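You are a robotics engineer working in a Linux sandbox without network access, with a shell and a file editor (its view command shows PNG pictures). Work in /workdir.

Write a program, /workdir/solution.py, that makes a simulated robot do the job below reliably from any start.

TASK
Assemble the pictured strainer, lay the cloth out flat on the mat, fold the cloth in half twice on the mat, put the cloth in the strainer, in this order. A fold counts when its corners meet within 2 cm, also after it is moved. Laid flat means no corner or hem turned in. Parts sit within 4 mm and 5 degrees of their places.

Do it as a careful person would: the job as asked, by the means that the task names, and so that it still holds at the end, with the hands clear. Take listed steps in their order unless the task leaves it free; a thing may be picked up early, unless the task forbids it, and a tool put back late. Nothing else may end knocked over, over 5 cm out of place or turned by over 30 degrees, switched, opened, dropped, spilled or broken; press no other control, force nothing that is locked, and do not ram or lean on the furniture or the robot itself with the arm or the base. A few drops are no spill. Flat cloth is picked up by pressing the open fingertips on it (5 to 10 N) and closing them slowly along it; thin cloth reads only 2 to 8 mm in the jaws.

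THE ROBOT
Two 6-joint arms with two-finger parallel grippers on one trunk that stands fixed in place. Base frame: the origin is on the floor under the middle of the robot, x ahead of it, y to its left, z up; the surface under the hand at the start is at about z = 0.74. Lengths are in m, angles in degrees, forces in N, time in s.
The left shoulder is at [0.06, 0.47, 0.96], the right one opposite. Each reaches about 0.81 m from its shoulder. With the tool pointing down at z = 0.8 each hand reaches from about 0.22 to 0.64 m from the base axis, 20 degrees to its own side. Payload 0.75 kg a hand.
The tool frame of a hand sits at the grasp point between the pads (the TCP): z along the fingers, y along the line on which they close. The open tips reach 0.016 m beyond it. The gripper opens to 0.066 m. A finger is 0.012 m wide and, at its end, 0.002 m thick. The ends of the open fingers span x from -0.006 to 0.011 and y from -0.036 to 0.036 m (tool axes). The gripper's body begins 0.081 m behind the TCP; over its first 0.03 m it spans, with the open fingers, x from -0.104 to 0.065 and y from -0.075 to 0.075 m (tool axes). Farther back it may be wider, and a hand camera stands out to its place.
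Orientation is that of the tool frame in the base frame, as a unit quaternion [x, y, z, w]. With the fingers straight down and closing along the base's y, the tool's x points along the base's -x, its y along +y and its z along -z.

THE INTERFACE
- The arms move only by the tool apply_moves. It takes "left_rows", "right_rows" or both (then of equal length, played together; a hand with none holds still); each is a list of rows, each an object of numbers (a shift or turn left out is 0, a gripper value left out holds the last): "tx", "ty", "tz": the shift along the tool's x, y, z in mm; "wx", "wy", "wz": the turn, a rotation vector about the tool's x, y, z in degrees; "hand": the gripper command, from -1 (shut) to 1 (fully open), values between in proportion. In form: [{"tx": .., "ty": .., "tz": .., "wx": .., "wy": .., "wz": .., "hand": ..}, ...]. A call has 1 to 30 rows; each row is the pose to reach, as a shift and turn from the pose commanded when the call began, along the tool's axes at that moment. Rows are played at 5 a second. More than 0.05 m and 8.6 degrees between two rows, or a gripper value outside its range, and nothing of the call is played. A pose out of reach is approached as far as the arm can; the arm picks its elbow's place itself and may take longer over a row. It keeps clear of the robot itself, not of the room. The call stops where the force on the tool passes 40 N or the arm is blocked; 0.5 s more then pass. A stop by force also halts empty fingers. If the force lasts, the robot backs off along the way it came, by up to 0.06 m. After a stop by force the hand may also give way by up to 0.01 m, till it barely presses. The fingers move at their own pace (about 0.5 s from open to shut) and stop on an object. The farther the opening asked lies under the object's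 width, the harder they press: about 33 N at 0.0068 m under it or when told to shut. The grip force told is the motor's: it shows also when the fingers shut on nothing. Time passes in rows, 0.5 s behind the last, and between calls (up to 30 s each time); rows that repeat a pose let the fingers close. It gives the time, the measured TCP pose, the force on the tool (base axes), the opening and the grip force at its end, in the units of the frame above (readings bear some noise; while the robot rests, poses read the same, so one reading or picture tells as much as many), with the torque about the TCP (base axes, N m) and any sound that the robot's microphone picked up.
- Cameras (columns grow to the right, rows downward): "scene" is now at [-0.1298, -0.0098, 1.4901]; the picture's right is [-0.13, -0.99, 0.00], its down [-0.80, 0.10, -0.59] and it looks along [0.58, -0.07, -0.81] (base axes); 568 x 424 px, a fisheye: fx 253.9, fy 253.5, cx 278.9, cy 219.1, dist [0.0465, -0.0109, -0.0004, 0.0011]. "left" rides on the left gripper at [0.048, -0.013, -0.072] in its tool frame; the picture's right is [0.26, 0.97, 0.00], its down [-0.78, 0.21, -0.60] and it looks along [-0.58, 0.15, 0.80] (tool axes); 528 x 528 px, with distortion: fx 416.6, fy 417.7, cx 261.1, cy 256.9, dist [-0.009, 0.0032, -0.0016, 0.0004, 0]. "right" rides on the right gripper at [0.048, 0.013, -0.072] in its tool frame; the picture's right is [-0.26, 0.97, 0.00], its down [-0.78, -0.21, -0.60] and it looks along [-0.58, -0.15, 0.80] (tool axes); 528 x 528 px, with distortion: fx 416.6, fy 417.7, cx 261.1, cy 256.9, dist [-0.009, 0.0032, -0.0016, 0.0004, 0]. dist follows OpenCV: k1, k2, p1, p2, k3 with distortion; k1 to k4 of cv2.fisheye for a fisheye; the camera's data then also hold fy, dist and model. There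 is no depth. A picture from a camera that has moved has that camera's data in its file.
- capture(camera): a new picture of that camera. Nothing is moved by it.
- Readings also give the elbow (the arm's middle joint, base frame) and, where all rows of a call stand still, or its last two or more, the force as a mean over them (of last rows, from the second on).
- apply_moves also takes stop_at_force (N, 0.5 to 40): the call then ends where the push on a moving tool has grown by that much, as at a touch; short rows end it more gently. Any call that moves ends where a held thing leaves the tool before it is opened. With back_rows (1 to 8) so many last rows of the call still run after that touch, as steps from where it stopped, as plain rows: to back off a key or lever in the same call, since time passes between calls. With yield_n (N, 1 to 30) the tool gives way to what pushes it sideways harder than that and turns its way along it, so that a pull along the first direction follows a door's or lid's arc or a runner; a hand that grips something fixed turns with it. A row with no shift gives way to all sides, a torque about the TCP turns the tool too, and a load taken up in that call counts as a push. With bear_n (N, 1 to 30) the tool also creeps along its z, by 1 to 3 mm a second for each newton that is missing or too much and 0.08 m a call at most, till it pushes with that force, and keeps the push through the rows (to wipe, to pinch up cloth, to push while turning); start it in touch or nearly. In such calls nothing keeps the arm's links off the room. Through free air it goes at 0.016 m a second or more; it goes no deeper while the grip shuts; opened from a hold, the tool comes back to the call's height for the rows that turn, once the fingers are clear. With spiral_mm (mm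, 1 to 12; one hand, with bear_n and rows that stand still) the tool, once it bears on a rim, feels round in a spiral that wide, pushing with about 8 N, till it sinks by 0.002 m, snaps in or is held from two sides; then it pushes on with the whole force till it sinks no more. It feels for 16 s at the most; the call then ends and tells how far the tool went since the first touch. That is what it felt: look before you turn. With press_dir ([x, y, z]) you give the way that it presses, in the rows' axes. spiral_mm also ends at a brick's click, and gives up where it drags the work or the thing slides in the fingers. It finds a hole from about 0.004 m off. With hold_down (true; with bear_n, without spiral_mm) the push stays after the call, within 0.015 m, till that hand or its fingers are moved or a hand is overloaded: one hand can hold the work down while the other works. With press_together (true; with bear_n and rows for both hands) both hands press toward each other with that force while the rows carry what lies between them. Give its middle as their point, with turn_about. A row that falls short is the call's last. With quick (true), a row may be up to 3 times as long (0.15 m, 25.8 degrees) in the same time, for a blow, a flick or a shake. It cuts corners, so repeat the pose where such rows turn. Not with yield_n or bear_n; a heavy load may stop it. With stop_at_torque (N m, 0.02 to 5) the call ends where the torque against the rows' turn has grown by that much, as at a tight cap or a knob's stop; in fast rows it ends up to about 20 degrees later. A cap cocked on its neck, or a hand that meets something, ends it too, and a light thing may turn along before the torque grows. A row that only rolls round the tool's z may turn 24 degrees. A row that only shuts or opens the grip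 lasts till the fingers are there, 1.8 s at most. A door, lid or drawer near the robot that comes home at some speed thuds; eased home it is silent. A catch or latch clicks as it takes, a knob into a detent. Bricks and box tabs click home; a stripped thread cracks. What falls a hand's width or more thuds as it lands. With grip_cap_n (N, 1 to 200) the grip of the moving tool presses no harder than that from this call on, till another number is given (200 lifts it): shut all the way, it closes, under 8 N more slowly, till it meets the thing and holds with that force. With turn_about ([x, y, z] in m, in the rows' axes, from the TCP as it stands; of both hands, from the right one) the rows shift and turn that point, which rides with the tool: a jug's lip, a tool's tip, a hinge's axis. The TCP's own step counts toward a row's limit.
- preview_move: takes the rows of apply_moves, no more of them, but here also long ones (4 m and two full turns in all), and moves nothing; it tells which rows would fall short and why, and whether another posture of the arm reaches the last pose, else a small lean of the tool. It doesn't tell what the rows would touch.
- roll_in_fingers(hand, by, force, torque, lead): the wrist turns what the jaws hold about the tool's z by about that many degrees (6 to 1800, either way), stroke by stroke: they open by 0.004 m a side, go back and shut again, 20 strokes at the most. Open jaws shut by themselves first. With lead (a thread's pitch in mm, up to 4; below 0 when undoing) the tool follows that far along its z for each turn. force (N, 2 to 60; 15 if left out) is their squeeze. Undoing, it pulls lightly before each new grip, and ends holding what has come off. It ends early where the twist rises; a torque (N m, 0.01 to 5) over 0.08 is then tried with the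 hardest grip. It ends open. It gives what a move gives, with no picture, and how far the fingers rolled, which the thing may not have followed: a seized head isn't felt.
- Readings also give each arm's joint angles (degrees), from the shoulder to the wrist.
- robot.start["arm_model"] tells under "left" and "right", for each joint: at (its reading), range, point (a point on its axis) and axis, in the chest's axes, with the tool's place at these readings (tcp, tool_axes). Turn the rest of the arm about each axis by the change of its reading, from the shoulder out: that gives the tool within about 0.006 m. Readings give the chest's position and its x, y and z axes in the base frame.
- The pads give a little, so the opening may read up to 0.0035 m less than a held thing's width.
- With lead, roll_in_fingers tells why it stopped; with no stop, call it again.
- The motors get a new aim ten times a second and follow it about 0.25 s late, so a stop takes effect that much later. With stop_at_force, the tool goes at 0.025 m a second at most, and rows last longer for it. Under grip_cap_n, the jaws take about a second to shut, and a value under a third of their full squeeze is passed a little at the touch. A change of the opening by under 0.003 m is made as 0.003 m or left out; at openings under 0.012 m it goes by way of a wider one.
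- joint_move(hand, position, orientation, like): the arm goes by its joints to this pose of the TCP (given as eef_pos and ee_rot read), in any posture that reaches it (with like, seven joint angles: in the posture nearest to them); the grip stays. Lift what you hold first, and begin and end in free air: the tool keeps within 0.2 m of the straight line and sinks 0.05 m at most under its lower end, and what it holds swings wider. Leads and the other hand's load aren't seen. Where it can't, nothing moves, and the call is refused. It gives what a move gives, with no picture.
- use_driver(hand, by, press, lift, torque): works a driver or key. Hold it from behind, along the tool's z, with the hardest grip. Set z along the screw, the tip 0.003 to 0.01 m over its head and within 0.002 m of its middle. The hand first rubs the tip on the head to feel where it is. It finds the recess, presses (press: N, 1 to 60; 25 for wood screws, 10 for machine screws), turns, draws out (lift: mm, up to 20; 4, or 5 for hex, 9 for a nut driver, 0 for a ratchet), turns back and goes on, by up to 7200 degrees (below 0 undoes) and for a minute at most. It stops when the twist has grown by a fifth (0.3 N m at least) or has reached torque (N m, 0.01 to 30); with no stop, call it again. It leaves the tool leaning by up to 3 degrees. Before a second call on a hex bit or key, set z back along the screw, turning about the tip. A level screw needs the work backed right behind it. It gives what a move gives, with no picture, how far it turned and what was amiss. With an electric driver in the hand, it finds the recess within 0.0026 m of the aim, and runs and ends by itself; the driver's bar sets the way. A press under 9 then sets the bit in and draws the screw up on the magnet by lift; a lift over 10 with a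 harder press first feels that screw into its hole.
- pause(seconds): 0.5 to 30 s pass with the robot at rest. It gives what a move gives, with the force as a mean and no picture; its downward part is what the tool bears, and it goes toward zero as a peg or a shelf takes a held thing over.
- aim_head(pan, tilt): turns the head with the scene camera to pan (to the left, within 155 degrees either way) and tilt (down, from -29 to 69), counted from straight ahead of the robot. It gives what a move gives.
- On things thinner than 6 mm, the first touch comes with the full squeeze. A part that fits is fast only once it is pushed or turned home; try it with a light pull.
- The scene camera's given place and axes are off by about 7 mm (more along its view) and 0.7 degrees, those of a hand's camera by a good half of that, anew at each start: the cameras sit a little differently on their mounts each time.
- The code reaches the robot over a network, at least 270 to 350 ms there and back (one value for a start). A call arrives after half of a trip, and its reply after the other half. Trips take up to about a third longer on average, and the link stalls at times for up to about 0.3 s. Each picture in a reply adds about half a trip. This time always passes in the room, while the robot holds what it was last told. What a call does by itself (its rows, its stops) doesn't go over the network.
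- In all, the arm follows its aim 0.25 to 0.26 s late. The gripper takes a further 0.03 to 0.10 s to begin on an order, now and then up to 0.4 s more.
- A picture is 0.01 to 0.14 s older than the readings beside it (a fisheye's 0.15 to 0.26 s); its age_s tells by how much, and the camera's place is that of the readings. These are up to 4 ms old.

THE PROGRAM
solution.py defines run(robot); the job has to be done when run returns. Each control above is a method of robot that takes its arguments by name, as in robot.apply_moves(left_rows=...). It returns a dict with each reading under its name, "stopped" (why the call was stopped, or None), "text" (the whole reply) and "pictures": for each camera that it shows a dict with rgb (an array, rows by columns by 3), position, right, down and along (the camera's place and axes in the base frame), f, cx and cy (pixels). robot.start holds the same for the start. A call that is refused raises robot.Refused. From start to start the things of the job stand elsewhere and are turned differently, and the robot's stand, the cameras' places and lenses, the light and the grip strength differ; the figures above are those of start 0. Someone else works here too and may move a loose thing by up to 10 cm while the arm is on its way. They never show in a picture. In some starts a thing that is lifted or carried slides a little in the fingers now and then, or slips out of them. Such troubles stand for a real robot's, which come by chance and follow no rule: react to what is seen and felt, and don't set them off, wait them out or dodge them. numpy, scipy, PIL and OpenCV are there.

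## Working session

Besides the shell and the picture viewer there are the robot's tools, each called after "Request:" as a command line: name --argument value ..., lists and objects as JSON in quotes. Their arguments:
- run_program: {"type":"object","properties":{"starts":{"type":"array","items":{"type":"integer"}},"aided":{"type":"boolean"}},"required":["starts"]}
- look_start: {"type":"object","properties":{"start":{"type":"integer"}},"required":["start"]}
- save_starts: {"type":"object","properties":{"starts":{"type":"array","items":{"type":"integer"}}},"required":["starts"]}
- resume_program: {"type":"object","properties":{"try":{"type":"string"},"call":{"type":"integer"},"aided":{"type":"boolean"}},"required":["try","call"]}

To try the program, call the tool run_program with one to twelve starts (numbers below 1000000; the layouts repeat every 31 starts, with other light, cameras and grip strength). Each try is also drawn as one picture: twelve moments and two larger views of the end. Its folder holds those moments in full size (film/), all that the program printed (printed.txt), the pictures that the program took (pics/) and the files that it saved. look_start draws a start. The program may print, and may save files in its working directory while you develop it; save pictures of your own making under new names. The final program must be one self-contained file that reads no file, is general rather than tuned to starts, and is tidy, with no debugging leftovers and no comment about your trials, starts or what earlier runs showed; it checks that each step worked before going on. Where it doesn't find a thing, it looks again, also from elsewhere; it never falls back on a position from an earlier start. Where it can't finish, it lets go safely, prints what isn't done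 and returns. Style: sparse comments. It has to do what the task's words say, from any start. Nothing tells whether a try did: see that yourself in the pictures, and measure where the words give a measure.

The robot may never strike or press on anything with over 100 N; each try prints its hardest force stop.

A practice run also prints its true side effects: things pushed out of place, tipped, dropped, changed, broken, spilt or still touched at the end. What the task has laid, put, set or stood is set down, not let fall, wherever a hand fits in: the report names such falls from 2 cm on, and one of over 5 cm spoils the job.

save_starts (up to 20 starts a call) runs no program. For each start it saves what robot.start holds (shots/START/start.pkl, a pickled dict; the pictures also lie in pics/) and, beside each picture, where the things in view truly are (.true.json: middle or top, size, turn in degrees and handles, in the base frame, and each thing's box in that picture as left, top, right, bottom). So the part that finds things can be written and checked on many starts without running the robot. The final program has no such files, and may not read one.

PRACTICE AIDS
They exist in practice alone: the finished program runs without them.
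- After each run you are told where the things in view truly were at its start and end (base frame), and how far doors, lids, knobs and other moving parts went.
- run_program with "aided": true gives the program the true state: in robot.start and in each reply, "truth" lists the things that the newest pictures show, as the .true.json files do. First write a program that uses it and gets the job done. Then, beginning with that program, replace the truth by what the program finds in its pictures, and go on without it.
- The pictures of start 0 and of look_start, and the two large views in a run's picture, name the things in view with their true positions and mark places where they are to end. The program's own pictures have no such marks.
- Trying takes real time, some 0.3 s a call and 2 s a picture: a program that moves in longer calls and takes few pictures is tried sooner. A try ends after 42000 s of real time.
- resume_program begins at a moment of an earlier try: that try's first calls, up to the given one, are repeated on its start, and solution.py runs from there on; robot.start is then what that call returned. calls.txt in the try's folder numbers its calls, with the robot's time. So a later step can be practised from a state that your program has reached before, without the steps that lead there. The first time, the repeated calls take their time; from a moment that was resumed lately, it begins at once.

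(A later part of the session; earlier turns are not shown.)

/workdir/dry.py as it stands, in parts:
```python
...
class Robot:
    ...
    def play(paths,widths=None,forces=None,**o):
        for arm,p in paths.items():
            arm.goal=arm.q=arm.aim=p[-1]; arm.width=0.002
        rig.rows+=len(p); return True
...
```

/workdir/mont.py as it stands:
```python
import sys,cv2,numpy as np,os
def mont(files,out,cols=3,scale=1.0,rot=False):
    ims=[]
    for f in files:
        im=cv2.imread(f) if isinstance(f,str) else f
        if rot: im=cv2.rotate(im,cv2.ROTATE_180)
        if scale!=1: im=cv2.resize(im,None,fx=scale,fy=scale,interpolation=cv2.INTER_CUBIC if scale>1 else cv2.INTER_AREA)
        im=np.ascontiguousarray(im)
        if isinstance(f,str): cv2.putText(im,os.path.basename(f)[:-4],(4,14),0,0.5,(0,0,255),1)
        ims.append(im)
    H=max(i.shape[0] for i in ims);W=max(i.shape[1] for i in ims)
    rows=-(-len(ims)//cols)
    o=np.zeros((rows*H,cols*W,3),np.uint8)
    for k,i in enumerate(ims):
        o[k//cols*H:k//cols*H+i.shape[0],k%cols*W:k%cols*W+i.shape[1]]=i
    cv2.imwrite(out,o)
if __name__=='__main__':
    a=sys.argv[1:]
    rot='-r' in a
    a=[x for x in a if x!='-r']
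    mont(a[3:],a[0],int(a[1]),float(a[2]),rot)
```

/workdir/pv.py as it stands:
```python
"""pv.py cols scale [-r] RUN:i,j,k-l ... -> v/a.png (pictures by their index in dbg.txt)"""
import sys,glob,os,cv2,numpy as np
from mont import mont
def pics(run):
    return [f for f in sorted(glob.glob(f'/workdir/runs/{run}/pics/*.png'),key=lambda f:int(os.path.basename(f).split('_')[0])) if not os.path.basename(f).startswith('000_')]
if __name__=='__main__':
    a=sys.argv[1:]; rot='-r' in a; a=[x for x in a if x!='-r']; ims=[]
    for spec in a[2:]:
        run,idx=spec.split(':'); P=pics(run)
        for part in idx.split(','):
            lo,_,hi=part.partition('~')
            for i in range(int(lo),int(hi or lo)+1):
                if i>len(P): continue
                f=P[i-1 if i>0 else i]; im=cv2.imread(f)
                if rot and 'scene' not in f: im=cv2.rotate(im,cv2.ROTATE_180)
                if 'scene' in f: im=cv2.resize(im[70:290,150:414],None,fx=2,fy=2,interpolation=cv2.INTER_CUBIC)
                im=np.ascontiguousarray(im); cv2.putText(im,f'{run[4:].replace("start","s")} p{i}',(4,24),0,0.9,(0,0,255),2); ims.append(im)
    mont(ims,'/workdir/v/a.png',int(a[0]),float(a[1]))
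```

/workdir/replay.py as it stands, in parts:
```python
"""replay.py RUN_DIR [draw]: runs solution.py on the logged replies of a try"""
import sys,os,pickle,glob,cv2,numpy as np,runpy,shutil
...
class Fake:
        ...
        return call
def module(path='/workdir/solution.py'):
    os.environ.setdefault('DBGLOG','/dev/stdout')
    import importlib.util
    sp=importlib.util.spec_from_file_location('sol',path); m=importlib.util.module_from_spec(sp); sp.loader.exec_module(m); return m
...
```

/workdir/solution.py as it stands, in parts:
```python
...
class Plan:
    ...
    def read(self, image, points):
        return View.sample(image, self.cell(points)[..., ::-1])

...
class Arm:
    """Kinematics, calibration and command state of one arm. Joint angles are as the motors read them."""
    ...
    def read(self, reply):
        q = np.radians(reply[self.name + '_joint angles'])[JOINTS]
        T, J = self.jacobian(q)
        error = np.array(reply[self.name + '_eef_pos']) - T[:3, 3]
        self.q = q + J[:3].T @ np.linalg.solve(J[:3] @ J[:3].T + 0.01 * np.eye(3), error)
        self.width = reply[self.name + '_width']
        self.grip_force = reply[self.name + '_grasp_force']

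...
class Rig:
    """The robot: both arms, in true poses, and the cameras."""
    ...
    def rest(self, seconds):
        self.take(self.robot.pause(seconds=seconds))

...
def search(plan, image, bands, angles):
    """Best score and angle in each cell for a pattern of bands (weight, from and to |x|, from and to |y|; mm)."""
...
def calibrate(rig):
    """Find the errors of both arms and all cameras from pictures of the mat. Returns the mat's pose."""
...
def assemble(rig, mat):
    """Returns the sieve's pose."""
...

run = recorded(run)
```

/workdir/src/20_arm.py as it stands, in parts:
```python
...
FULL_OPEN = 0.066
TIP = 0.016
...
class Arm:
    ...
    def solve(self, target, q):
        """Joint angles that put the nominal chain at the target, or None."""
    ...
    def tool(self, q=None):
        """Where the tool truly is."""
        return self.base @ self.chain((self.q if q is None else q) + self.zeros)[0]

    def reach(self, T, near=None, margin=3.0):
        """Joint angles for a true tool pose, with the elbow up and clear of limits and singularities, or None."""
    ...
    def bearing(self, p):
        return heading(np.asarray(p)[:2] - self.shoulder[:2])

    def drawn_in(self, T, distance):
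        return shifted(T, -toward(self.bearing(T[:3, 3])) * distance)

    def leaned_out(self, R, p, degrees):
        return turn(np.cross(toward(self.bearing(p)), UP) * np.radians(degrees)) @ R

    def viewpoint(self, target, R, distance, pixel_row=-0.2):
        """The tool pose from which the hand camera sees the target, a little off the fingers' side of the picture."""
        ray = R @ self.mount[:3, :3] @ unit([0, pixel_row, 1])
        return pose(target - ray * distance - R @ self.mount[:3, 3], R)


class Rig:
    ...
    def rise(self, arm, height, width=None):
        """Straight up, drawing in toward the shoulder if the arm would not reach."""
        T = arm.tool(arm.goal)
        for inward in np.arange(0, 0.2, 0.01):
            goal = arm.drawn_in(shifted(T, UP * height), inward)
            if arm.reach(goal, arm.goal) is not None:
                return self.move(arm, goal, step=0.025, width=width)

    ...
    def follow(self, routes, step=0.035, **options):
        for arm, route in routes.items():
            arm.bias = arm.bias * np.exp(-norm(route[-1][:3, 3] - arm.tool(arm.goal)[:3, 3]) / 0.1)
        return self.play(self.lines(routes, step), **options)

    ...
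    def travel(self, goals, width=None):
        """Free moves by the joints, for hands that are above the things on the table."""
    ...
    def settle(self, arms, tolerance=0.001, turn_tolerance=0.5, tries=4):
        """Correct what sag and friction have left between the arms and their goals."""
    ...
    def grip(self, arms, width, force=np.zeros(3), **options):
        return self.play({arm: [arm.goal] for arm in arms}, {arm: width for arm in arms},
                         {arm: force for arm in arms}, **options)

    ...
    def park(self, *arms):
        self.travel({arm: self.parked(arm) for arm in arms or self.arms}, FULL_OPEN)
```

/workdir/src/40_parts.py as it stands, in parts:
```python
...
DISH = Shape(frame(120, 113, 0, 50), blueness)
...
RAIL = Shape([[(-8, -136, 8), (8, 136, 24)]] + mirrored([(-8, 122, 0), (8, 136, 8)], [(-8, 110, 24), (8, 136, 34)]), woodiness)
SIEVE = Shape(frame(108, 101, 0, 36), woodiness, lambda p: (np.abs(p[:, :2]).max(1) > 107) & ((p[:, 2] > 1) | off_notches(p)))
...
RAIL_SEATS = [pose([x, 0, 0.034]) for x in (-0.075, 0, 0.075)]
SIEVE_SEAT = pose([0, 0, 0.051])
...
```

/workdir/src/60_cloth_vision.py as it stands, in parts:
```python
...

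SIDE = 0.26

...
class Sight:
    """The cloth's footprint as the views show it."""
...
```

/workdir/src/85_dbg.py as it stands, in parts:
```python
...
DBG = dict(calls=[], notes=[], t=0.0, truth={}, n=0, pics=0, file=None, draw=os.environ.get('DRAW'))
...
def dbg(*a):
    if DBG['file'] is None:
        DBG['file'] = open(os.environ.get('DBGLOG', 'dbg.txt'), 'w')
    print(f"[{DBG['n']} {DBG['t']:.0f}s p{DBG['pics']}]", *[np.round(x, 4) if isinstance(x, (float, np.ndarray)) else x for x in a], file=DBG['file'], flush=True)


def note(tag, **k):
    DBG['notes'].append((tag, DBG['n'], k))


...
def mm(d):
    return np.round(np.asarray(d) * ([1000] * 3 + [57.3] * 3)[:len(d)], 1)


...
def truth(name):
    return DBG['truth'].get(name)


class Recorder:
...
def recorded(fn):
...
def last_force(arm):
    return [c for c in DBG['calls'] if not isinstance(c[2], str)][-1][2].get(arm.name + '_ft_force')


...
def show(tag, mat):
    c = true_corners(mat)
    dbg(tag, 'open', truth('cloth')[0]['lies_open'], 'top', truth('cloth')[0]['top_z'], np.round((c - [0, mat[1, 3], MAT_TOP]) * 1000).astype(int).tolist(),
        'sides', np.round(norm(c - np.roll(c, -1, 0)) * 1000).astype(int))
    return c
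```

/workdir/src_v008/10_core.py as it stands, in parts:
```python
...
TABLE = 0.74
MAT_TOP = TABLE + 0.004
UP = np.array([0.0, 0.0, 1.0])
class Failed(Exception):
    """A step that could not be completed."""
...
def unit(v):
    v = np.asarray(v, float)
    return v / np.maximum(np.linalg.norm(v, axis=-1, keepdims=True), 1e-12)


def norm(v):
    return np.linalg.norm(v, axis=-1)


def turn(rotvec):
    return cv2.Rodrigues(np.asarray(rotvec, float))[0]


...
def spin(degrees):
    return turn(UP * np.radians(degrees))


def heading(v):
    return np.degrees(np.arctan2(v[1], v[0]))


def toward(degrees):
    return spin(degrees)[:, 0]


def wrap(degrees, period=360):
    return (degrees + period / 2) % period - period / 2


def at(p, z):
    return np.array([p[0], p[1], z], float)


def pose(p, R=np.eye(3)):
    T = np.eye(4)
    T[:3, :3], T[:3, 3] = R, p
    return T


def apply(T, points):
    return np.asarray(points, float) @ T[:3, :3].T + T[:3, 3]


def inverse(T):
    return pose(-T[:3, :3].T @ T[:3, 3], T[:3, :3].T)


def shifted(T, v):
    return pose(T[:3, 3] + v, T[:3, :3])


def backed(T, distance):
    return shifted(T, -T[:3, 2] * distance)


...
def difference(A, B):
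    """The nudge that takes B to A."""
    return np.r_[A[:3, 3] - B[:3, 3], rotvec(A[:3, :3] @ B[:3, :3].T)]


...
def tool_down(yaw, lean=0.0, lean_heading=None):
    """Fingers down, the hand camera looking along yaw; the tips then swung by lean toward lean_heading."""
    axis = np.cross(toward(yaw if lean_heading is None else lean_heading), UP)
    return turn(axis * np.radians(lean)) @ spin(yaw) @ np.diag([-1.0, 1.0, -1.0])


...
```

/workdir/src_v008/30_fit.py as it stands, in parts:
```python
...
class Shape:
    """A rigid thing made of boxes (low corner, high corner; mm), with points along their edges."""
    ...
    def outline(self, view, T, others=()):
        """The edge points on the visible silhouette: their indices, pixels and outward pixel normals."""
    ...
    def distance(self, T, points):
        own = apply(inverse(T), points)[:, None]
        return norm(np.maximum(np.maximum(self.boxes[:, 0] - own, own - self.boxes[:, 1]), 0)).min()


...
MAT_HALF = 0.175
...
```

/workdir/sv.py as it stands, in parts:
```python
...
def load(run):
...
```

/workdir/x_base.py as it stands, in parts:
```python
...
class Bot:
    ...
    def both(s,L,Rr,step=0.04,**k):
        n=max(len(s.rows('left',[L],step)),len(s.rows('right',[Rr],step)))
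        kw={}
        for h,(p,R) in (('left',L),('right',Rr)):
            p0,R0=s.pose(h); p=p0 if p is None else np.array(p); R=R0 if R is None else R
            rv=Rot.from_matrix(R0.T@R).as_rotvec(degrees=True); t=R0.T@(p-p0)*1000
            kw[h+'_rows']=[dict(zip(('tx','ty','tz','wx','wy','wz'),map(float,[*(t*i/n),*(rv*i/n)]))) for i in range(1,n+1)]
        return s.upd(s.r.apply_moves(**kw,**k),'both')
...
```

```bash
cd /workdir && python3 - <<'E'
import json,glob
for s in range(16):
    t=json.load(open(glob.glob(f'shots/{s}/pics/*scene*.true.json')[0]))
    t=t if isinstance(t,list) else t.get('truth',t)
    d={}
    for x in (t if isinstance(t,list) else t['things']): d.setdefault(x['name'],[]).append(x)
    print(s,d['mat'][0].get('top'),d['mat'][0].get('yaw'),d['cloth'][0]['own_corners'][0], [ (r['centre'][:2],r['yaw']) for r in d['bearer rail']])
E
head -3 runs/009_start6/calls.txt | cut -c1-200; sed -n 275,279p runs/009_start6/calls.txt | cut -c1-200
```

```text
0 [0.453, -0.05, 0.744] 90.0 [0.647, 0.301, 0.741] [([0.568, -0.399], -91.0), ([0.756, -0.447], -93.0), ([0.659, -0.173], -86.0)]
1 [0.453, 0.1, 0.744] 90.0 [0.677, 0.468, 0.742] [([0.558, -0.252], -96.0), ([0.716, -0.315], -87.0), ([0.633, -0.25], -81.0)]
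2 [0.453, 0.05, 0.744] 90.0 [0.643, 0.421, 0.741] [([0.565, -0.299], -91.0), ([0.603, -0.27], -90.0), ([0.685, -0.237], -92.0)]
3 [0.453, -0.05, 0.744] 90.0 [0.668, 0.329, 0.741] [([0.552, -0.363], -89.0), ([0.601, -0.381], -90.0), ([0.692, -0.368], -91.0)]
4 [0.453, 0.05, 0.744] 90.0 [0.682, 0.435, 0.741] [([0.549, -0.298], -89.0), ([0.6, -0.284], -87.0), ([0.706, -0.346], -76.0)]
5 [0.453, -0.05, 0.744] 90.0 [0.661, 0.328, 0.741] [([0.554, -0.361], -89.0), ([0.635, -0.387], -93.0), ([0.71, -0.41], 96.0)]
6 [0.453, -0.05, 0.744] 90.0 [0.685, 0.328, 0.741] [([0.553, -0.373], -87.0), ([0.603, -0.385], -89.0), ([0.682, -0.332], -92.0)]
7 [0.453, -0.05, 0.744] 90.0 [0.646, 0.353, 0.741] [([0.557, -0.435], -92.0), ([0.603, -0.37], -90.0), ([0.653, -0.29], -98.0)]
8 [0.453, -0.05, 0.744] 90.0 [0.646, 0.341, 0.741] [([0.551, -0.399], -88.0), ([0.601, -0.373], -92.0), ([0.677, -0.373], -80.0)]
9 [0.453, 0.0, 0.744] 90.0 [0.647, 0.389, 0.741] [([0.545, -0.376], -92.0), ([0.601, -0.354], -83.0), ([0.679, -0.311], 91.0)]
10 [0.453, -0.05, 0.744] 90.0 [0.682, 0.347, 0.741] [([0.553, -0.378], -89.0), ([0.626, -0.403], -81.0), ([0.718, -0.412], 87.0)]
11 [0.453, 0.05, 0.744] 90.0 [0.643, 0.438, 0.741] [([0.549, -0.353], 88.0), ([0.602, -0.261], -95.0), ([0.673, -0.314], -93.0)]
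12 [0.453, 0.05, 0.744] 90.0 [0.629, 0.476, 0.741] [([0.56, -0.265], -93.0), ([0.609, -0.264], -89.0), ([0.651, -0.279], -91.0)]
13 [0.453, 0.05, 0.744] 90.0 [0.666, 0.402, 0.741] [([0.658, -0.268], -90.0), ([0.562, -0.332], -94.0), ([0.731, -0.298], -85.0)]
14 [0.453, 0.05, 0.744] 90.0 [0.643, 0.421, 0.741] [([0.566, -0.297], -89.0), ([0.612, -0.285], -88.0), ([0.657, -0.26], -87.0)]
15 [0.453, 0.0, 0.744] 90.0 [0.644, 0.415, 0.741] [([0.557, -0.347], -93.0), ([0.614, -0.312], -91.0), ([0.648, -0.32], -90.0)]
1 2.3 s joint_move
2 4.5 s joint_move
3 5.6 s apply_moves
275 498.6 s capture
276 502.8 s apply_moves
277 503.2 s capture
278 507.4 s apply_moves
279 508.8 s apply_moves
```

```bash
cd /workdir && cp -r src src_v009 && mkdir -p state && cat > snap.py <<'E'
"""snap.py RUN...: stores the calibration of a try in state/ for resumed experiments"""
import sys,pickle,os,numpy as np,replay
os.environ['DBGLOG']='/dev/null'
for run in sys.argv[1:]:
    m=replay.module(f'/workdir/runs/{run}/solution.py'); fake=replay.Fake('/workdir/runs/'+run)
    rig=m.Rig(m.Recorder(fake)); mat=m.calibrate(rig); sieve=m.assemble(rig,mat)
    key=round(float(fake.start['pictures']['scene']['cx']),2)
    st=dict(arms={a.name:a.__dict__ for a in rig.arms},scene=(rig.scene_error,rig.scene_balance),mat=mat,sieve=sieve,truth=m.DBG['truth'],start=int(run.split('start')[1]))
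    pickle.dump((key,st),open(f"state/{st['start']}.pkl",'wb')); print(run,key,fake.i)
E
python3 snap.py 009_start6 009_start4 009_start11 009_start1 009_start2 009_start3 009_start7 009_start8 009_start9
cat > build.py <<'E'
"""build.py MAIN [final | START...]: concatenates src/ with the given main into solution.py; starts embed stored calibrations"""
import sys,glob,re,pickle,zlib,base64
main=sys.argv[1]; final=sys.argv[2:]==['final']
parts=[f for f in sorted(glob.glob('/workdir/src/[0-8]*.py')) if not(final and 'dbg' in f)]+main.split('+')
s=''.join(open(f).read() for f in parts)
if final: s=''.join(l for l in s.splitlines(True) if not l.rstrip().endswith('# DBG')); s=re.sub(r'\n{4,}','\n\n\n',s).rstrip()+'\n'
else:
    states=dict(pickle.load(open(f'/workdir/state/{k}.pkl','rb')) for k in sys.argv[2:])
    s+='\n\nrun = recorded(run)\nSTATES = '+repr(base64.b64encode(zlib.compress(pickle.dumps(states))).decode())+'\n'
open('/workdir/solution.py','w').write(s); compile(s,'solution.py','exec')
E
cat >> src/85_dbg.py <<'E'


def restore(robot):
    import zlib, base64
    states = pickle.loads(zlib.decompress(base64.b64decode(STATES)))
    reply = robot.capture(camera='scene')
    st = states[min(states, key=lambda k: abs(k - reply['pictures']['scene']['cx']))]
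    rig = Rig.__new__(Rig)
    rig.robot, rig.stopped = robot, None
    rig.left, rig.right = rig.arms = Arm.__new__(Arm), Arm.__new__(Arm)
    rig.scene_error, rig.scene_balance = st['scene']
    for arm, name in zip(rig.arms, ('left', 'right')):
        arm.__dict__.update(st['arms'][name])
    rig.rest(0.5)
    for arm in rig.arms:
        arm.goal, arm.lost = arm.q, True
    DBG['truth'] = {**st['truth'], **DBG['truth']}
    dbg('restored', st['start'])
    note('cal', mat=st['mat'], cams={a.name: (a.balance, a.fingers) for a in rig.arms} | {'scene': (rig.scene_balance, None)}, true_mat=np.array(truth('mat')[0]['top']))
    return rig, st['mat'], st['sieve']
E
python3 pv.py 3 1.0 -r 009_start6:60,61,65,69 009_start4:60,61
```

```text
009_start6 278.9 206
009_start4 278.9 196
009_start11 278.9 348
009_start1 278.9 227
009_start2 278.9 233
009_start3 278.9 232
009_start7 278.9 190
009_start8 278.9 259
009_start9 278.9 250
```

View /workdir/v/a.png

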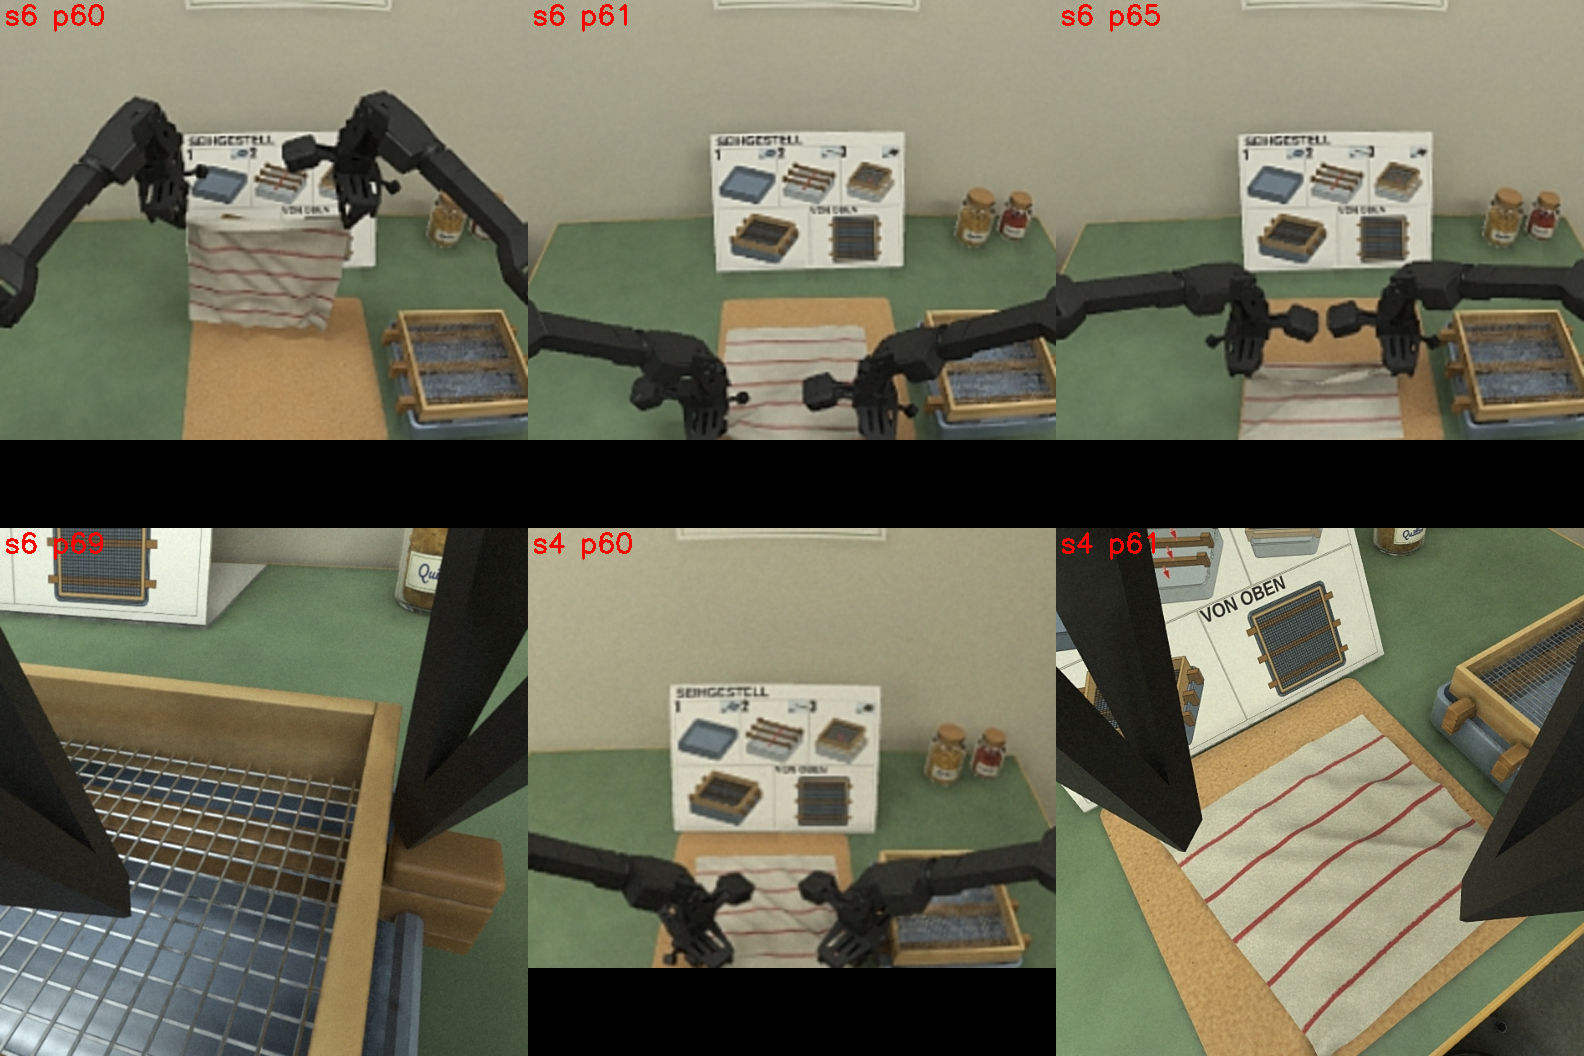

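```bash
cd /workdir && python3 - <<'E'
import pickle
for s in (6,4,11,1,2):
    st,calls,notes=pickle.load(open(f'runs/009_start{s}/log.pkl','rb'))
    p=st['pictures']; print(s,[(c,p[c]['f'],p[c]['cx'],p[c]['cy']) for c in p],p['scene']['position'],st['chest position'],[t['name'] for t in st['truth']])
E
grep "laid\|VARIANT" runs/009_start{4,11,1,2,3,7,8,9}/dbg.txt | cut -c1-200
```

```text
6 [('scene', 253.9, 278.9, 219.1), ('right', 416.6, 261.1, 256.9), ('left', 416.6, 261.1, 256.9)] [-0.1186  0.0217  1.5107] [0.0, -0.0, 0.9602] ['bearer rail', 'bearer rail', 'bearer rail', 'strainer', 'cloth', 'mat', 'strain sieve', 'stoneware dish']
4 [('scene', 253.9, 278.9, 219.1), ('right', 416.6, 261.1, 256.9), ('left', 416.6, 261.1, 256.9)] [-0.118   0.0267  1.5148] [0.0, -0.0001, 0.9599] ['bearer rail', 'bearer rail', 'bearer rail', 'strainer', 'cloth', 'mat', 'strain sieve', 'stoneware dish', 'leaflet']
11 [('scene', 253.9, 278.9, 219.1), ('right', 416.6, 261.1, 256.9), ('left', 416.6, 261.1, 256.9)] [-0.1112  0.0063  1.5227] [-0.0001, -0.0002, 0.9599] ['bearer rail', 'bearer rail', 'bearer rail', 'strainer', 'cloth', 'mat', 'strain sieve', 'stoneware dish']
1 [('scene', 253.9, 278.9, 219.1), ('right', 416.6, 261.1, 256.9), ('left', 416.6, 261.1, 256.9)] [-0.1394  0.0277  1.4847] [0.0, 0.0001, 0.96] ['bearer rail', 'bearer rail', 'bearer rail', 'strainer', 'cloth', 'mat', 'strain sieve']
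2 [('scene', 253.9, 278.9, 219.1), ('right', 416.6, 261.1, 256.9), ('left', 416.6, 261.1, 256.9)] [-0.1052  0.0061  1.5149] [-0.0001, 0.0001, 0.96] ['bearer rail', 'bearer rail', 'bearer rail', 'strainer', 'cloth', 'mat', 'strain sieve', 'stoneware dish', 'leaflet']
runs/009_start4/dbg.txt:[196 336s p46] VARIANT 4 True 0.04 1 0
runs/009_start4/dbg.txt:[244 425s p58] laid 0 open 0.5 top 0.761 [[563, 229, 1], [360, 54, 6], [522, -162, 1], [378, 36, 3]] sides [269 270 245 267]
runs/009_start4/dbg.txt:[270 477s p63] laid 1 open 0.94 top 0.758 [[549, 130, 3], [283, 100, 4], [298, -172, 5], [557, -144, 6]] sides [268 273 260 274]
runs/009_start11/dbg.txt:[348 563s p66] VARIANT 11 False 0.065 2 1
runs/009_start11/dbg.txt:[393 647s p78] laid 0 open 0.64 top 0.765 [[545, 191, -3], [316, 92, 6], [470, -128, 2], [414, 20, 4]] sides [250 269 158 216]
runs/009_start11/dbg.txt:[419 702s p83] laid 1 open 0.96 top 0.756 [[533, 121, 7], [271, 97, 1], [282, -169, 4], [548, -150, 3]] sides [263 266 267 271]
runs/009_start1/dbg.txt:[227 394s p48] VARIANT 1 False 0.04 1 0
runs/009_start1/dbg.txt:[273 478s p60] laid 0 open 0.46 top 0.768 [[543, 211, -3], [364, 38, 3], [544, -144, 9], [371, 45, 2]] sides [249 257 257 239]
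runs/009_start1/dbg.txt:[297 525s p65] laid 1 open 0.87 top 0.755 [[485, 133, 3], [505, -140, 2], [293, -164, 4], [278, 108, -1]] sides [274 213 273 209]
runs/009_start1/dbg.txt:[323 575s p70] laid 2 open 0.91 top 0.764 [[500, 96, 2], [554, -172, 1], [288, -176, 7], [298, 93, 1]] sides [274 266 269 202]
runs/009_start2/dbg.txt:[233 393s p50] VARIANT 2 True 0.065 2 0
runs/009_start2/dbg.txt:[280 488s p62] laid 0 open 0.53 top 0.76 [[558, 232, -3], [356, 59, 2], [521, -148, 9], [381, 33, 6]] sides [265 265 229 266]
runs/009_start2/dbg.txt:[307 537s p67] laid 1 open 0.53 top 0.759 [[566, 234, -2], [355, 72, 2], [510, -149, 9], [378, 43, 5]] sides [266 270 233 267]
runs/009_start2/dbg.txt:[333 580s p72] laid 2 open 0.91 top 0.764 [[565, 106, 5], [312, 88, 1], [287, -166, 1], [498, -161, 2]] sides [254 254 211 275]
runs/009_start3/dbg.txt:[232 408s p49] VARIANT 3 False 0.065 0 0
runs/009_start3/dbg.txt:[278 495s p61] laid 0 open 0.51 top 0.776 [[542, 202, -3], [357, 31, 5], [543, -154, 15], [409, 19, 10]] sides [252 263 219 227]
runs/009_start3/dbg.txt:[304 548s p66] laid 1 open 0.73 top 0.787 [[294, 165, 1], [276, -100, 5], [547, -54, 3], [490, 76, 8]] sides [266 275 142 215]
runs/009_start3/dbg.txt:[329 595s p71] laid 2 open 0.79 top 0.781 [[294, 161, 1], [291, -102, 8], [561, -60, 1], [504, 75, 7]] sides [263 273 147 227]
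runs/009_start7/dbg.txt:[190 333s p45] VARIANT 7 False 0.065 1 1
runs/009_start7/dbg.txt:[235 417s p57] laid 0 open 0.56 top 0.765 [[544, 212, 9], [353, 59, 15], [526, -132, 1], [388, 41, 3]] sides [245 258 221 232]
runs/009_start7/dbg.txt:[260 465s p62] laid 1 open 0.32 top 0.776 [[518, 33, 1], [508, -39, 12], [287, -95, 14], [495, 0, 1]] sides [ 74 228 229  40]
runs/009_start7/dbg.txt:[286 508s p67] laid 2 open 0.32 top 0.776 [[518, 33, 1], [508, -39, 12], [287, -95, 14], [495, 0, 1]] sides [ 74 228 229  40]
runs/009_start8/dbg.txt:[259 439s p53] VARIANT 8 True 0.04 2 1
runs/009_start8/dbg.txt:[308 535s p65] laid 0 open 0.34 top 0.79 [[542, 194, -3], [394, 249, -3], [384, 89, 1], [357, 325, -3]] sides [159 160 238 228]
runs/009_start8/dbg.txt:[336 587s p70] laid 1 open 0.31 top 0.79 [[413, 142, 35], [423, 142, 15], [488, 156, 1], [374, 257, -3]] sides [ 22  68 153 128]
runs/009_start8/dbg.txt:[362 628s p75] laid 2 open 0.33 top 0.789 [[489, 50, 1], [609, -152, 15], [587, 21, 1], [543, 78, 1]] sides [235 174  72  61]
runs/009_start9/dbg.txt:[250 413s p55] VARIANT 9 False 0.04 0 1
```

```bash
cd /workdir && sed -i "s/key=round(float(fake.start\['pictures'\]\['scene'\]\['cx'\]),2)/key=tuple([c for c in fake.calls if not isinstance(c[2],str) and 'scene' in c[2]['pictures']][-1][2]['pictures']['scene']['position'])/" snap.py && python3 snap.py 009_start6 009_start4 009_start11 009_start1 009_start2 009_start3 009_start7 009_start8 009_start9 &&
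sed -i "s/abs(k - reply\['pictures'\]\['scene'\]\['cx'\])/norm(np.array(k) - reply['pictures']['scene']['position'])/" src/85_dbg.py &&
sed -i 's/^SIDE = 0.26/SIDE = 0.27/' src/60_cloth_vision.py && cat >> src/60_cloth_vision.py <<'E'

    def quad(self):
        """The corners of four straight lines along the outline, in order round it."""
        box = cv2.boxPoints(cv2.minAreaRect(np.float32(self.outline[:, :2]))).astype(float)
        for band in (0.03, 0.012, 0.008):
            lines = []
            for a, b in zip(box, np.roll(box, -1, 0)):
                along, across = ((self.outline[:, :2] - a) @ np.c_[unit(b - a), unit(b - a)[::-1] * [1, -1]]).T
                near = self.outline[(np.abs(across) < band) & (np.abs(along / norm(b - a) - 0.5) < 0.42), :2]
                lines.append(cv2.fitLine(np.float32(np.r_[near, [a, b]] * 1000), cv2.DIST_HUBER, 2, 0.01, 0.001).ravel() / [1, 1, 1000, 1000])
            box = np.array([m[2:] + m[:2] * np.linalg.solve(np.c_[m[:2], -n[:2]], n[2:] - m[2:])[0]
                            for m, n in zip(np.roll(lines, 1, 0), lines)])
        return np.c_[box, np.full(4, MAT_TOP)]
E
cat > src/70_cloth.py <<'E'


# ---------------------------------------------------------------- handling the cloth

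PRESS = 6.0
SAFE_HEIGHT = 0.87
HAND = Shape([[(-8, -22, -30), (8, 22, 0)], [(-18, -50, -81), (18, 50, -30)], [(-35, -75, -150), (35, 75, -81)],
              [(-122, -25, -150), (0, 25, -81)], [(0, -25, -100), (65, 25, -62)], [(-35, -35, -230), (35, 35, -150)]], None, spacing=15)


def tips(T):
    return apply(T, [0, 0, TIP])


def hand_gap(A, B):
    return min(HAND.distance(A, apply(B, HAND.points)), HAND.distance(B, apply(A, HAND.points)))


class Handling:
    """Pinching, carrying and laying cloth with one hand or both."""

    def __init__(self, rig, mat, sieve):
        self.rig, self.mat, self.sieve = rig, mat, sieve
        self.middle = mat[:3, 3]
        dish = sieve @ inverse(SIEVE_SEAT)
        self.obstacles = [(DISH, dish), (SIEVE, sieve)] + [(RAIL, dish @ seat) for seat in RAIL_SEATS]
        self.turned = {}

    def ground(self, p):
        return MAT_TOP if np.abs(apply(inverse(self.mat), p)[:2]).max() < MAT_HALF else TABLE

    def clear_way(self, goals):
        ends = {arm: arm.reach(goals[arm], margin=0) if arm in goals else arm.goal for arm in self.rig.arms}
        for t in np.linspace(0.1, 1, 10):
            if hand_gap(*(arm.tool(arm.goal + (q - arm.goal) * t) for arm, q in ends.items())) < 0.01:
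                return False
        return True

    def go(self, goals, width=FULL_OPEN):
        """Free moves at a safe height that keep the hands apart."""
        rig = self.rig
        for arm in goals:
            if tips(arm.tool())[2] < SAFE_HEIGHT - 0.02:
                rig.rise(arm, SAFE_HEIGHT - tips(arm.tool(arm.goal))[2])
        if not self.clear_way(goals):
            rig.park(*(arm for arm in rig.arms if arm not in self.turned))
        return rig.travel(goals, width)

    def look(self, centre, arms=None, distance=0.42):
        goals = {}
        for arm in arms or self.rig.arms:
            for lean in range(-12, 40, 4):
                goals[arm] = arm.viewpoint(at(centre, MAT_TOP), tool_down(arm.bearing(centre), lean), distance, -0.15)
                if arm.reach(goals[arm], margin=4) is not None:
                    break
        self.go(goals)
        return Sight([self.rig.look(arm) for arm in goals], centre)

    def pinches(self, arm, point, closing, opening, slack=0, scoop=0):
        """Costs and tool poses for closing the fingertips at point along the heading closing; scoop lowers the first finger."""
        found = []
        for swerve, flip, lean in itertools.product(np.arange(-slack, slack + 1, 15), (90, -90), range(-40, 41, 8)):
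            yaw = closing + swerve + flip
            R = turn(np.cross(toward(closing + swerve), UP) * np.radians(scoop)) @ tool_down(yaw, lean)
            height = self.ground(point) + 0.006 * abs(R[2, 0]) + opening / 2 * abs(R[2, 1])
            T = pose(at(point, height) - R[:, 2] * TIP, R)
            if any(arm.reach(S, margin=2) is None for S in (T, backed(T, 0.05))):
                continue
            body = apply(T, HAND.points)
            room = min([shape.distance(S, body) for shape, S in self.obstacles] + [body[:, 2].min() - MAT_TOP + 0.005])
            if room > 0.004:
                found.append((abs(swerve) / 15 + abs(lean) / 20 + abs(wrap(yaw - arm.bearing(point))) / 120 + 100 * max(0, 0.012 - room), T))
        return sorted(found, key=lambda option: option[0])

    @staticmethod
    def together(options):
        """The cheapest choice of one option for each arm in which the hands keep apart."""
        for choice in sorted(itertools.product(*options.values()), key=lambda c: sum(option[0] for option in c)):
            poses = [option[1] for option in choice]
            if len(poses) == 1 or hand_gap(*poses) > 0.018:
                return sum(option[0] for option in choice), dict(zip(options, poses))
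        return np.inf, None

    @staticmethod
    def above(arm, T):
        for inward in np.arange(0, 0.12, 0.005):
            S = arm.drawn_in(shifted(backed(T, 0.05), UP * (SAFE_HEIGHT - tips(backed(T, 0.05))[2])), inward)
            if arm.reach(S, margin=1) is not None:
                return S
        return backed(T, 0.05)

    def pinch(self, grips, opening, press=PRESS, slides=None, push=0.0):
        """Press the open fingertips down at the given poses and close them slowly, sliding the hands as they close."""
        rig, arms = self.rig, list(grips)
        self.go({arm: self.above(arm, T) for arm, T in grips.items()}, opening)
        rig.follow({arm: [backed(T, 0.05), backed(T, 0.014)] for arm, T in grips.items()}, 0.025)
        rig.settle(arms, 0.002, 1, 2)
        forces = {arm: -press * UP for arm in arms}
        rig.follow({arm: [T] for arm, T in grips.items()}, 0.006, forces=forces)
        dbg('pressed', [(arm.name, mm(difference(arm.tool(), T)), last_force(arm)) for arm, T in grips.items()])  # DBG
        shares = np.linspace(0, 1, 6)[1:]
        paths = {}
        for arm, T in grips.items():
            slide = (slides or {}).get(arm, np.zeros(3))
            forces[arm] = forces[arm] + np.outer(shares < 1, unit(slide) * push)
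            paths[arm] = [arm.reach(shifted(T, (slide - UP * opening / 2 * abs(T[2, 1])) * s), arm.goal, 0) for s in shares]
        rig.play(paths, {arm: opening * (1 - shares) for arm in arms}, forces)
        dbg('pinched', [(arm.name, arm.width, mm(difference(arm.tool(), T))[:3], last_force(arm)) for arm, T in grips.items()])  # DBG
        self.turned.update({arm: T[:3, :3] for arm, T in grips.items()})
        return all(arm.width > 0.0005 for arm in arms)

    def holding_poses(self, points):
        """Tool poses with the fingertips at the points, leaned outward as far as reach and room demand."""
        for least in range(0, 44, 4):
            poses = {}
            for arm, point in points.items():
                for lean in range(least, 62, 2):
                    R = arm.leaned_out(self.turned[arm], point, lean)
                    if arm.reach(pose(point - R[:, 2] * TIP, R), margin=2) is not None:
                        poses[arm] = pose(point - R[:, 2] * TIP, R)
                        break
            if len(poses) == len(points) and (len(poses) == 1 or hand_gap(*poses.values()) > 0.015):
                return poses
        raise Failed('the hands do not reach the cloth\'s place')

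    def carry(self, routes, step=0.025):
        """Take the fingertips of each arm through its points."""
        legs = [self.holding_poses(dict(zip(routes, np.array(points, float)))) for points in zip(*routes.values())]
        return self.rig.follow({arm: [leg[arm] for leg in legs] for arm in routes}, step)

    def held_at(self):
        return {arm: tips(arm.tool(arm.goal)) for arm in self.turned}

    def lay(self, ends, way, length, drag):
        """Lay hanging cloth of that length down along way, so that it trails behind fingertips that stop at the ends."""
        s = np.linspace(0, 1, 9)[:, None]
        path = -way * (length + drag) * (1 - s) + UP * length * (1 - 0.25 * s - 0.75 * s ** 2.5)
        self.carry({arm: [end + path[0] + UP * 0.025] for arm, end in ends.items()}, 0.03)
        self.rig.rest(0.8)
        return self.carry({arm: end + path for arm, end in ends.items()}, 0.018)

    def release(self, away=np.zeros(3), opening=0.026):
        rig, arms = self.rig, list(self.turned)
        rig.grip(arms, opening)
        self.turned = {}
        rig.follow({arm: [shifted(arm.tool(arm.goal), away + UP * 0.012), shifted(arm.tool(arm.goal), away + UP * 0.04),
                          self.above(arm, shifted(arm.tool(arm.goal), away))] for arm in arms}, 0.02)
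E
cat > exp/common.py <<'E'


def quad_show(sight, mat):
    q = sight.quad()
    order = np.argsort(q[:, 0])
    near, far = (sorted(q[k], key=lambda p: -p[1]) for k in (order[:2], order[2:]))
    q = np.array([near[0], near[1], far[1], far[0]])
    dbg('quad', np.round((q[:, :2] - [0, mat[1, 3]]) * 1000).astype(int).tolist(), np.round(norm(q - np.roll(q, -1, 0)) * 1000).astype(int), 'area', round(sight.mask.sum() * 1e-6 / SIDE ** 2, 3))
    return q  # near left, near right, far right, far left


def peek(rig, mat, tag):
    rig.look()
    return show(tag, mat)


def centre_fold1(h, q, opening=0.03, drag=0.04, x_end=0.31, yc=None):
    rig, L, R, mat = h.rig, h.rig.left, h.rig.right, h.mat
    a, b = (q[0] + q[3]) / 2, (q[1] + q[2]) / 2
    n = unit(a - b)
    cost, grips = h.together({L: h.pinches(L, a - n * 0.011, heading(n) - 90, opening), R: h.pinches(R, b + n * 0.011, heading(n) - 90, opening)})
    h.pinch(grips, opening)
    p = h.held_at(); d = norm(p[L] - p[R])
    h.carry({arm: [p[arm] + UP * 0.15] for arm in p}, 0.02)
    peek(rig, mat, 'lifted')
    for arm in p:
        h.turned[arm] = spin(90 - heading(n)) @ h.turned[arm]
    yc = mat[1, 3] + np.clip(-mat[1, 3], -0.03, 0.03) if yc is None else yc
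    h.lay({arm: np.array([x_end, yc + arm.side * (d - 0.002) / 2, MAT_TOP + 0.007]) for arm in p}, toward(180), SIDE / 2 - opening / 2, drag)
    peek(rig, mat, 'laid')
    h.release(toward(180) * 0.015)
    sight = h.look(np.array([0.38, yc, MAT_TOP]))
    show('folded once', mat)
    return quad_show(sight, mat)
E
cat > exp/r1.py <<'E'


def run(robot):
    rig, mat, sieve = restore(robot)
    h = Handling(rig, mat, sieve)
    sight = h.look(np.array([0.42, mat[1, 3], MAT_TOP]))
    show('flat', mat)
    q = centre_fold1(h, quad_show(sight, mat))
E
python3 build.py exp/common.py+exp/r1.py 6 4 11 && cat dry.py | head -60
```

```text
009_start6 (np.float64(-0.1199), np.float64(-0.0001), np.float64(1.5034)) 206
009_start4 (np.float64(-0.1199), np.float64(0.0), np.float64(1.5033)) 196
009_start11 (np.float64(-0.12), np.float64(0.0001), np.float64(1.5031)) 348
009_start1 (np.float64(-0.1199), np.float64(0.0001), np.float64(1.5032)) 227
009_start2 (np.float64(-0.1141), np.float64(-0.0001), np.float64(1.4975)) 233
009_start3 (np.float64(-0.1198), np.float64(0.0001), np.float64(1.5033)) 232
009_start7 (np.float64(-0.12), np.float64(0.0001), np.float64(1.5031)) 190
009_start8 (np.float64(-0.1199), np.float64(0.0001), np.float64(1.5034)) 259
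009_start9 (np.float64(-0.1165), np.float64(0.0002), np.float64(1.5001)) 250
"""Kinematic dry run of cloth code with a fake robot (no pictures): finds exceptions and reach problems."""
import replay,pickle,numpy as np,sys
m=replay.module()
class Robot:
    class Refused(Exception): pass
    def __init__(s,start): s.start=start; s.t=0
def make(st):
    start=pickle.load(open(f'/workdir/shots/{st}/start.pkl','rb')); robot=Robot(start); rig=m.Rig(robot)
    for arm in rig.arms:
        arm.aim=arm.goal=arm.q=arm.reach(rig.parked(arm)); arm.lost=False
    rig.rows=0
    def play(paths,widths=None,forces=None,**o):
        for arm,p in paths.items():
            arm.goal=arm.q=arm.aim=p[-1]; arm.width=0.002
        rig.rows+=len(p); return True
    rig.play=play; rig.rest=lambda s:None; rig.look=lambda arm=None:None
    return robot,rig
```

```bash
cd /workdir && python3 - <<'E'
import re
s=open('build.py').read()
s=s.replace("""    states=dict(pickle.load(open(f'/workdir/state/{k}.pkl','rb')) for k in sys.argv[2:])
""","""    states={}
    for spec in sys.argv[2:]:
        run,call=spec.split(':'); t=[float(l.split()[1]) for l in open(f'/workdir/runs/{run}/calls.txt') if l.split()[0]==call][0]
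        states[t]=pickle.load(open(f"/workdir/state/{re.search(r'start([0-9]+)',run)[1]}.pkl",'rb'))[1]
""").replace('START...','RUN:CALL...')
open('build.py','w').write(s)
s=open('src/85_dbg.py').read()
s=s.replace("""    reply = robot.capture(camera='scene')
    st = states[min(states, key=lambda k: abs(k - XX))]
""","")
s=re.sub(r"    reply = robot.capture\(camera='scene'\)\n    st = .*\n","    st = states[min(states, key=lambda k: abs(k - robot.start['time_s']))]\n",s)
open('src/85_dbg.py','w').write(s)
E
python3 build.py exp/common.py+exp/r1.py 009_start6:277 009_start4:270 009_start11:419 && tail -25 src/85_dbg.py | head -8 && cat > dry2.py <<'E'
"""dry2.py RUN:CALL SIGHT: runs solution.py kinematically from a stored calibration, every look giving that logged sight"""
import sys,os,pickle,numpy as np,replay,sv
m=sv.m; run,call=sys.argv[1].split(':'); mat,get,S=sv.load(run); ks=[int(a) for a in sys.argv[2:]]
start,calls,notes=pickle.load(open(f'runs/{run}/log.pkl','rb'))
t=[float(l.split()[1]) for l in open(f'runs/{run}/calls.txt') if l.split()[0]==call][0]
reply=[c[2] for c in calls if not isinstance(c[2],str) and 'left_width' in c[2] and c[2]['time_s']<=t+0.05][-1]
class Robot:
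    class Refused(Exception): pass
    start=dict(time_s=t)
    def pause(s,**k): return reply
rows=[0]
def play(rig,paths,widths=None,forces=None,**o):
    for arm,p in paths.items(): arm.goal=arm.q=arm.aim=p[-1]; arm.width=0.002
    rows[0]+=len(p); return True
def sync(rig,arm,q): arm.goal=arm.q=arm.aim=q; arm.lost=False
first=[True]; rest=m.Rig.rest
def rest2(rig,s):
    if first.pop() if first else False: rest(rig,s)
m.Rig.play=play; m.Rig.sync=sync; m.Rig.rest=rest2; m.Rig.look=lambda rig,arm=None:None; m.last_force=lambda a:0
Sight=m.Sight
def fake(views,centre,*a,**k):
    i=ks.pop(0) if len(ks)>1 else ks[0]; return Sight([get(j) for j in S[i][1]],centre,*a,**k)
m.Sight=fake; m.run(Robot()); print('rows',rows)
E
python3 dry2.py 009_start6:277 3 4
```

```text
[1 503s p0] restored 6
[1 503s p0] flat open 0.96 top 0.76 [[286, 172, 7], [547, 160, 1], [550, -110, 1], [279, -101, -1]] sides [261 270 271 273]
[1 503s p0] quad [[284, 162], [278, -102], [556, -114], [549, 162]] [264 279 277 266] area 0.988
[1 503s p0] pressed [('left', array([-0.,  0., -0.rows [125]
  0.]), 0), ('right', array([-0., -0.,  0.,  0.,  0.,  0.]), 0)]
[1 503s p0] pinched [('left', 0.002, array([-0.,  0., -0.]), 0), ('right', 0.002, array([-0., -0.,  0.]), 0)]
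[1 503s p0] lifted open 0.96 top 0.76 [[286, 172, 7], [547, 160, 1], [550, -110, 1], [279, -101, -1]] sides [261 270 271 273]
[1 503s p0] laid open 0.96 top 0.76 [[286, 172, 7], [547, 160, 1], [550, -110, 1], [279, -101, -1]] sides [261 270 271 273]
[1 503s p0] folded once open 0.96 top 0.76 [[286, 172, 7], [547, 160, 1], [550, -110, 1], [279, -101, -1]] sides [261 270 271 273]
[1 503s p0] quad [[282, 177], [260, -105], [418, -105], [419, 171]] [282 158 276 137] area 0.566
[1 503s p0] cpu 0.6421
```

Request:
resume_program --try "009_start6" --call 277 --aided true

```text
start 6: the program ran to its end; ended at 555 s after 26 calls; force stops 0; side effects: none; picture: runs/010_start6/film.png
truly, at the start (base frame, m): bearer rail middle [0.553, -0.373, 0.757], turned -87.0 degrees; bearer rail middle [0.603, -0.385, 0.757], turned -89.0 degrees; bearer rail middle [0.682, -0.332, 0.757], turned -92.0 degrees; strainer middle [0.375, 0.323, 0.758], turned 84.0 degrees; cloth middle [0.613, 0.262, 0.758], its own corners [[0.685, 0.328, 0.741], [0.648, 0.24, 0.741], [0.573, 0.196, 0.749], [0.603, 0.341, 0.757]], 23% lying open; mat top [0.453, -0.05, 0.744], turned 90.0 degrees; strain sieve top [0.375, 0.323, 0.751], turned 84.0 degrees; stoneware dish middle [0.398, -0.375, 0.765], turned -90.0 degrees
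truly, at the end (base frame, m): bearer rail middle [0.324, -0.374, 0.791], turned -90.0 degrees; bearer rail middle [0.399, -0.376, 0.791], turned -90.0 degrees; bearer rail middle [0.474, -0.375, 0.791], turned -90.0 degrees; strainer middle [0.398, -0.376, 0.809], turned 90.0 degrees; cloth middle [0.366, -0.015, 0.748], its own corners [[0.447, 0.115, 0.75], [0.408, 0.117, 0.747], [0.425, -0.149, 0.755], [0.42, -0.158, 0.749]], 50% lying open; mat top [0.453, -0.05, 0.744], turned 90.0 degrees; strain sieve top [0.398, -0.376, 0.802], turned -90.0 degrees; stoneware dish middle [0.398, -0.375, 0.765], turned -90.0 degrees
```

Request:
resume_program --try "009_start4" --call 270 --aided true

```text
start 4: the program ran to its end; ended at 527 s after 26 calls; force stops 0; side effects: none; picture: runs/011_start4/film.png
truly, at the start (base frame, m): bearer rail middle [0.549, -0.298, 0.757], turned -89.0 degrees; bearer rail middle [0.6, -0.284, 0.757], turned -87.0 degrees; bearer rail middle [0.706, -0.346, 0.757], turned -76.0 degrees; strainer middle [0.381, 0.453, 0.758], turned 7.0 degrees; cloth middle [0.604, 0.359, 0.758], its own corners [[0.682, 0.435, 0.741], [0.678, 0.334, 0.741], [0.567, 0.3, 0.741], [0.618, 0.408, 0.765]], 28% lying open; mat top [0.453, 0.05, 0.744], turned 90.0 degrees; strain sieve top [0.381, 0.453, 0.751], turned 7.0 degrees; stoneware dish middle [0.398, -0.275, 0.765], turned -90.0 degrees; leaflet middle [0.728, 0.028, 0.873], turned -90.0 degrees
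truly, at the end (base frame, m): bearer rail middle [0.323, -0.278, 0.791], turned -90.0 degrees; bearer rail middle [0.397, -0.276, 0.791], turned -90.0 degrees; bearer rail middle [0.472, -0.276, 0.791], turned -90.0 degrees; strainer middle [0.397, -0.277, 0.809], turned -90.0 degrees; cloth middle [0.367, 0.013, 0.749], its own corners [[0.437, 0.155, 0.745], [0.406, 0.15, 0.746], [0.431, -0.126, 0.749], [0.42, -0.118, 0.754]], 49% lying open; mat top [0.453, 0.05, 0.744], turned 90.0 degrees; strain sieve top [0.397, -0.277, 0.802], turned -90.0 degrees; stoneware dish middle [0.398, -0.276, 0.765], turned -90.0 degrees; leaflet middle [0.728, 0.028, 0.873], turned -90.0 degrees
```

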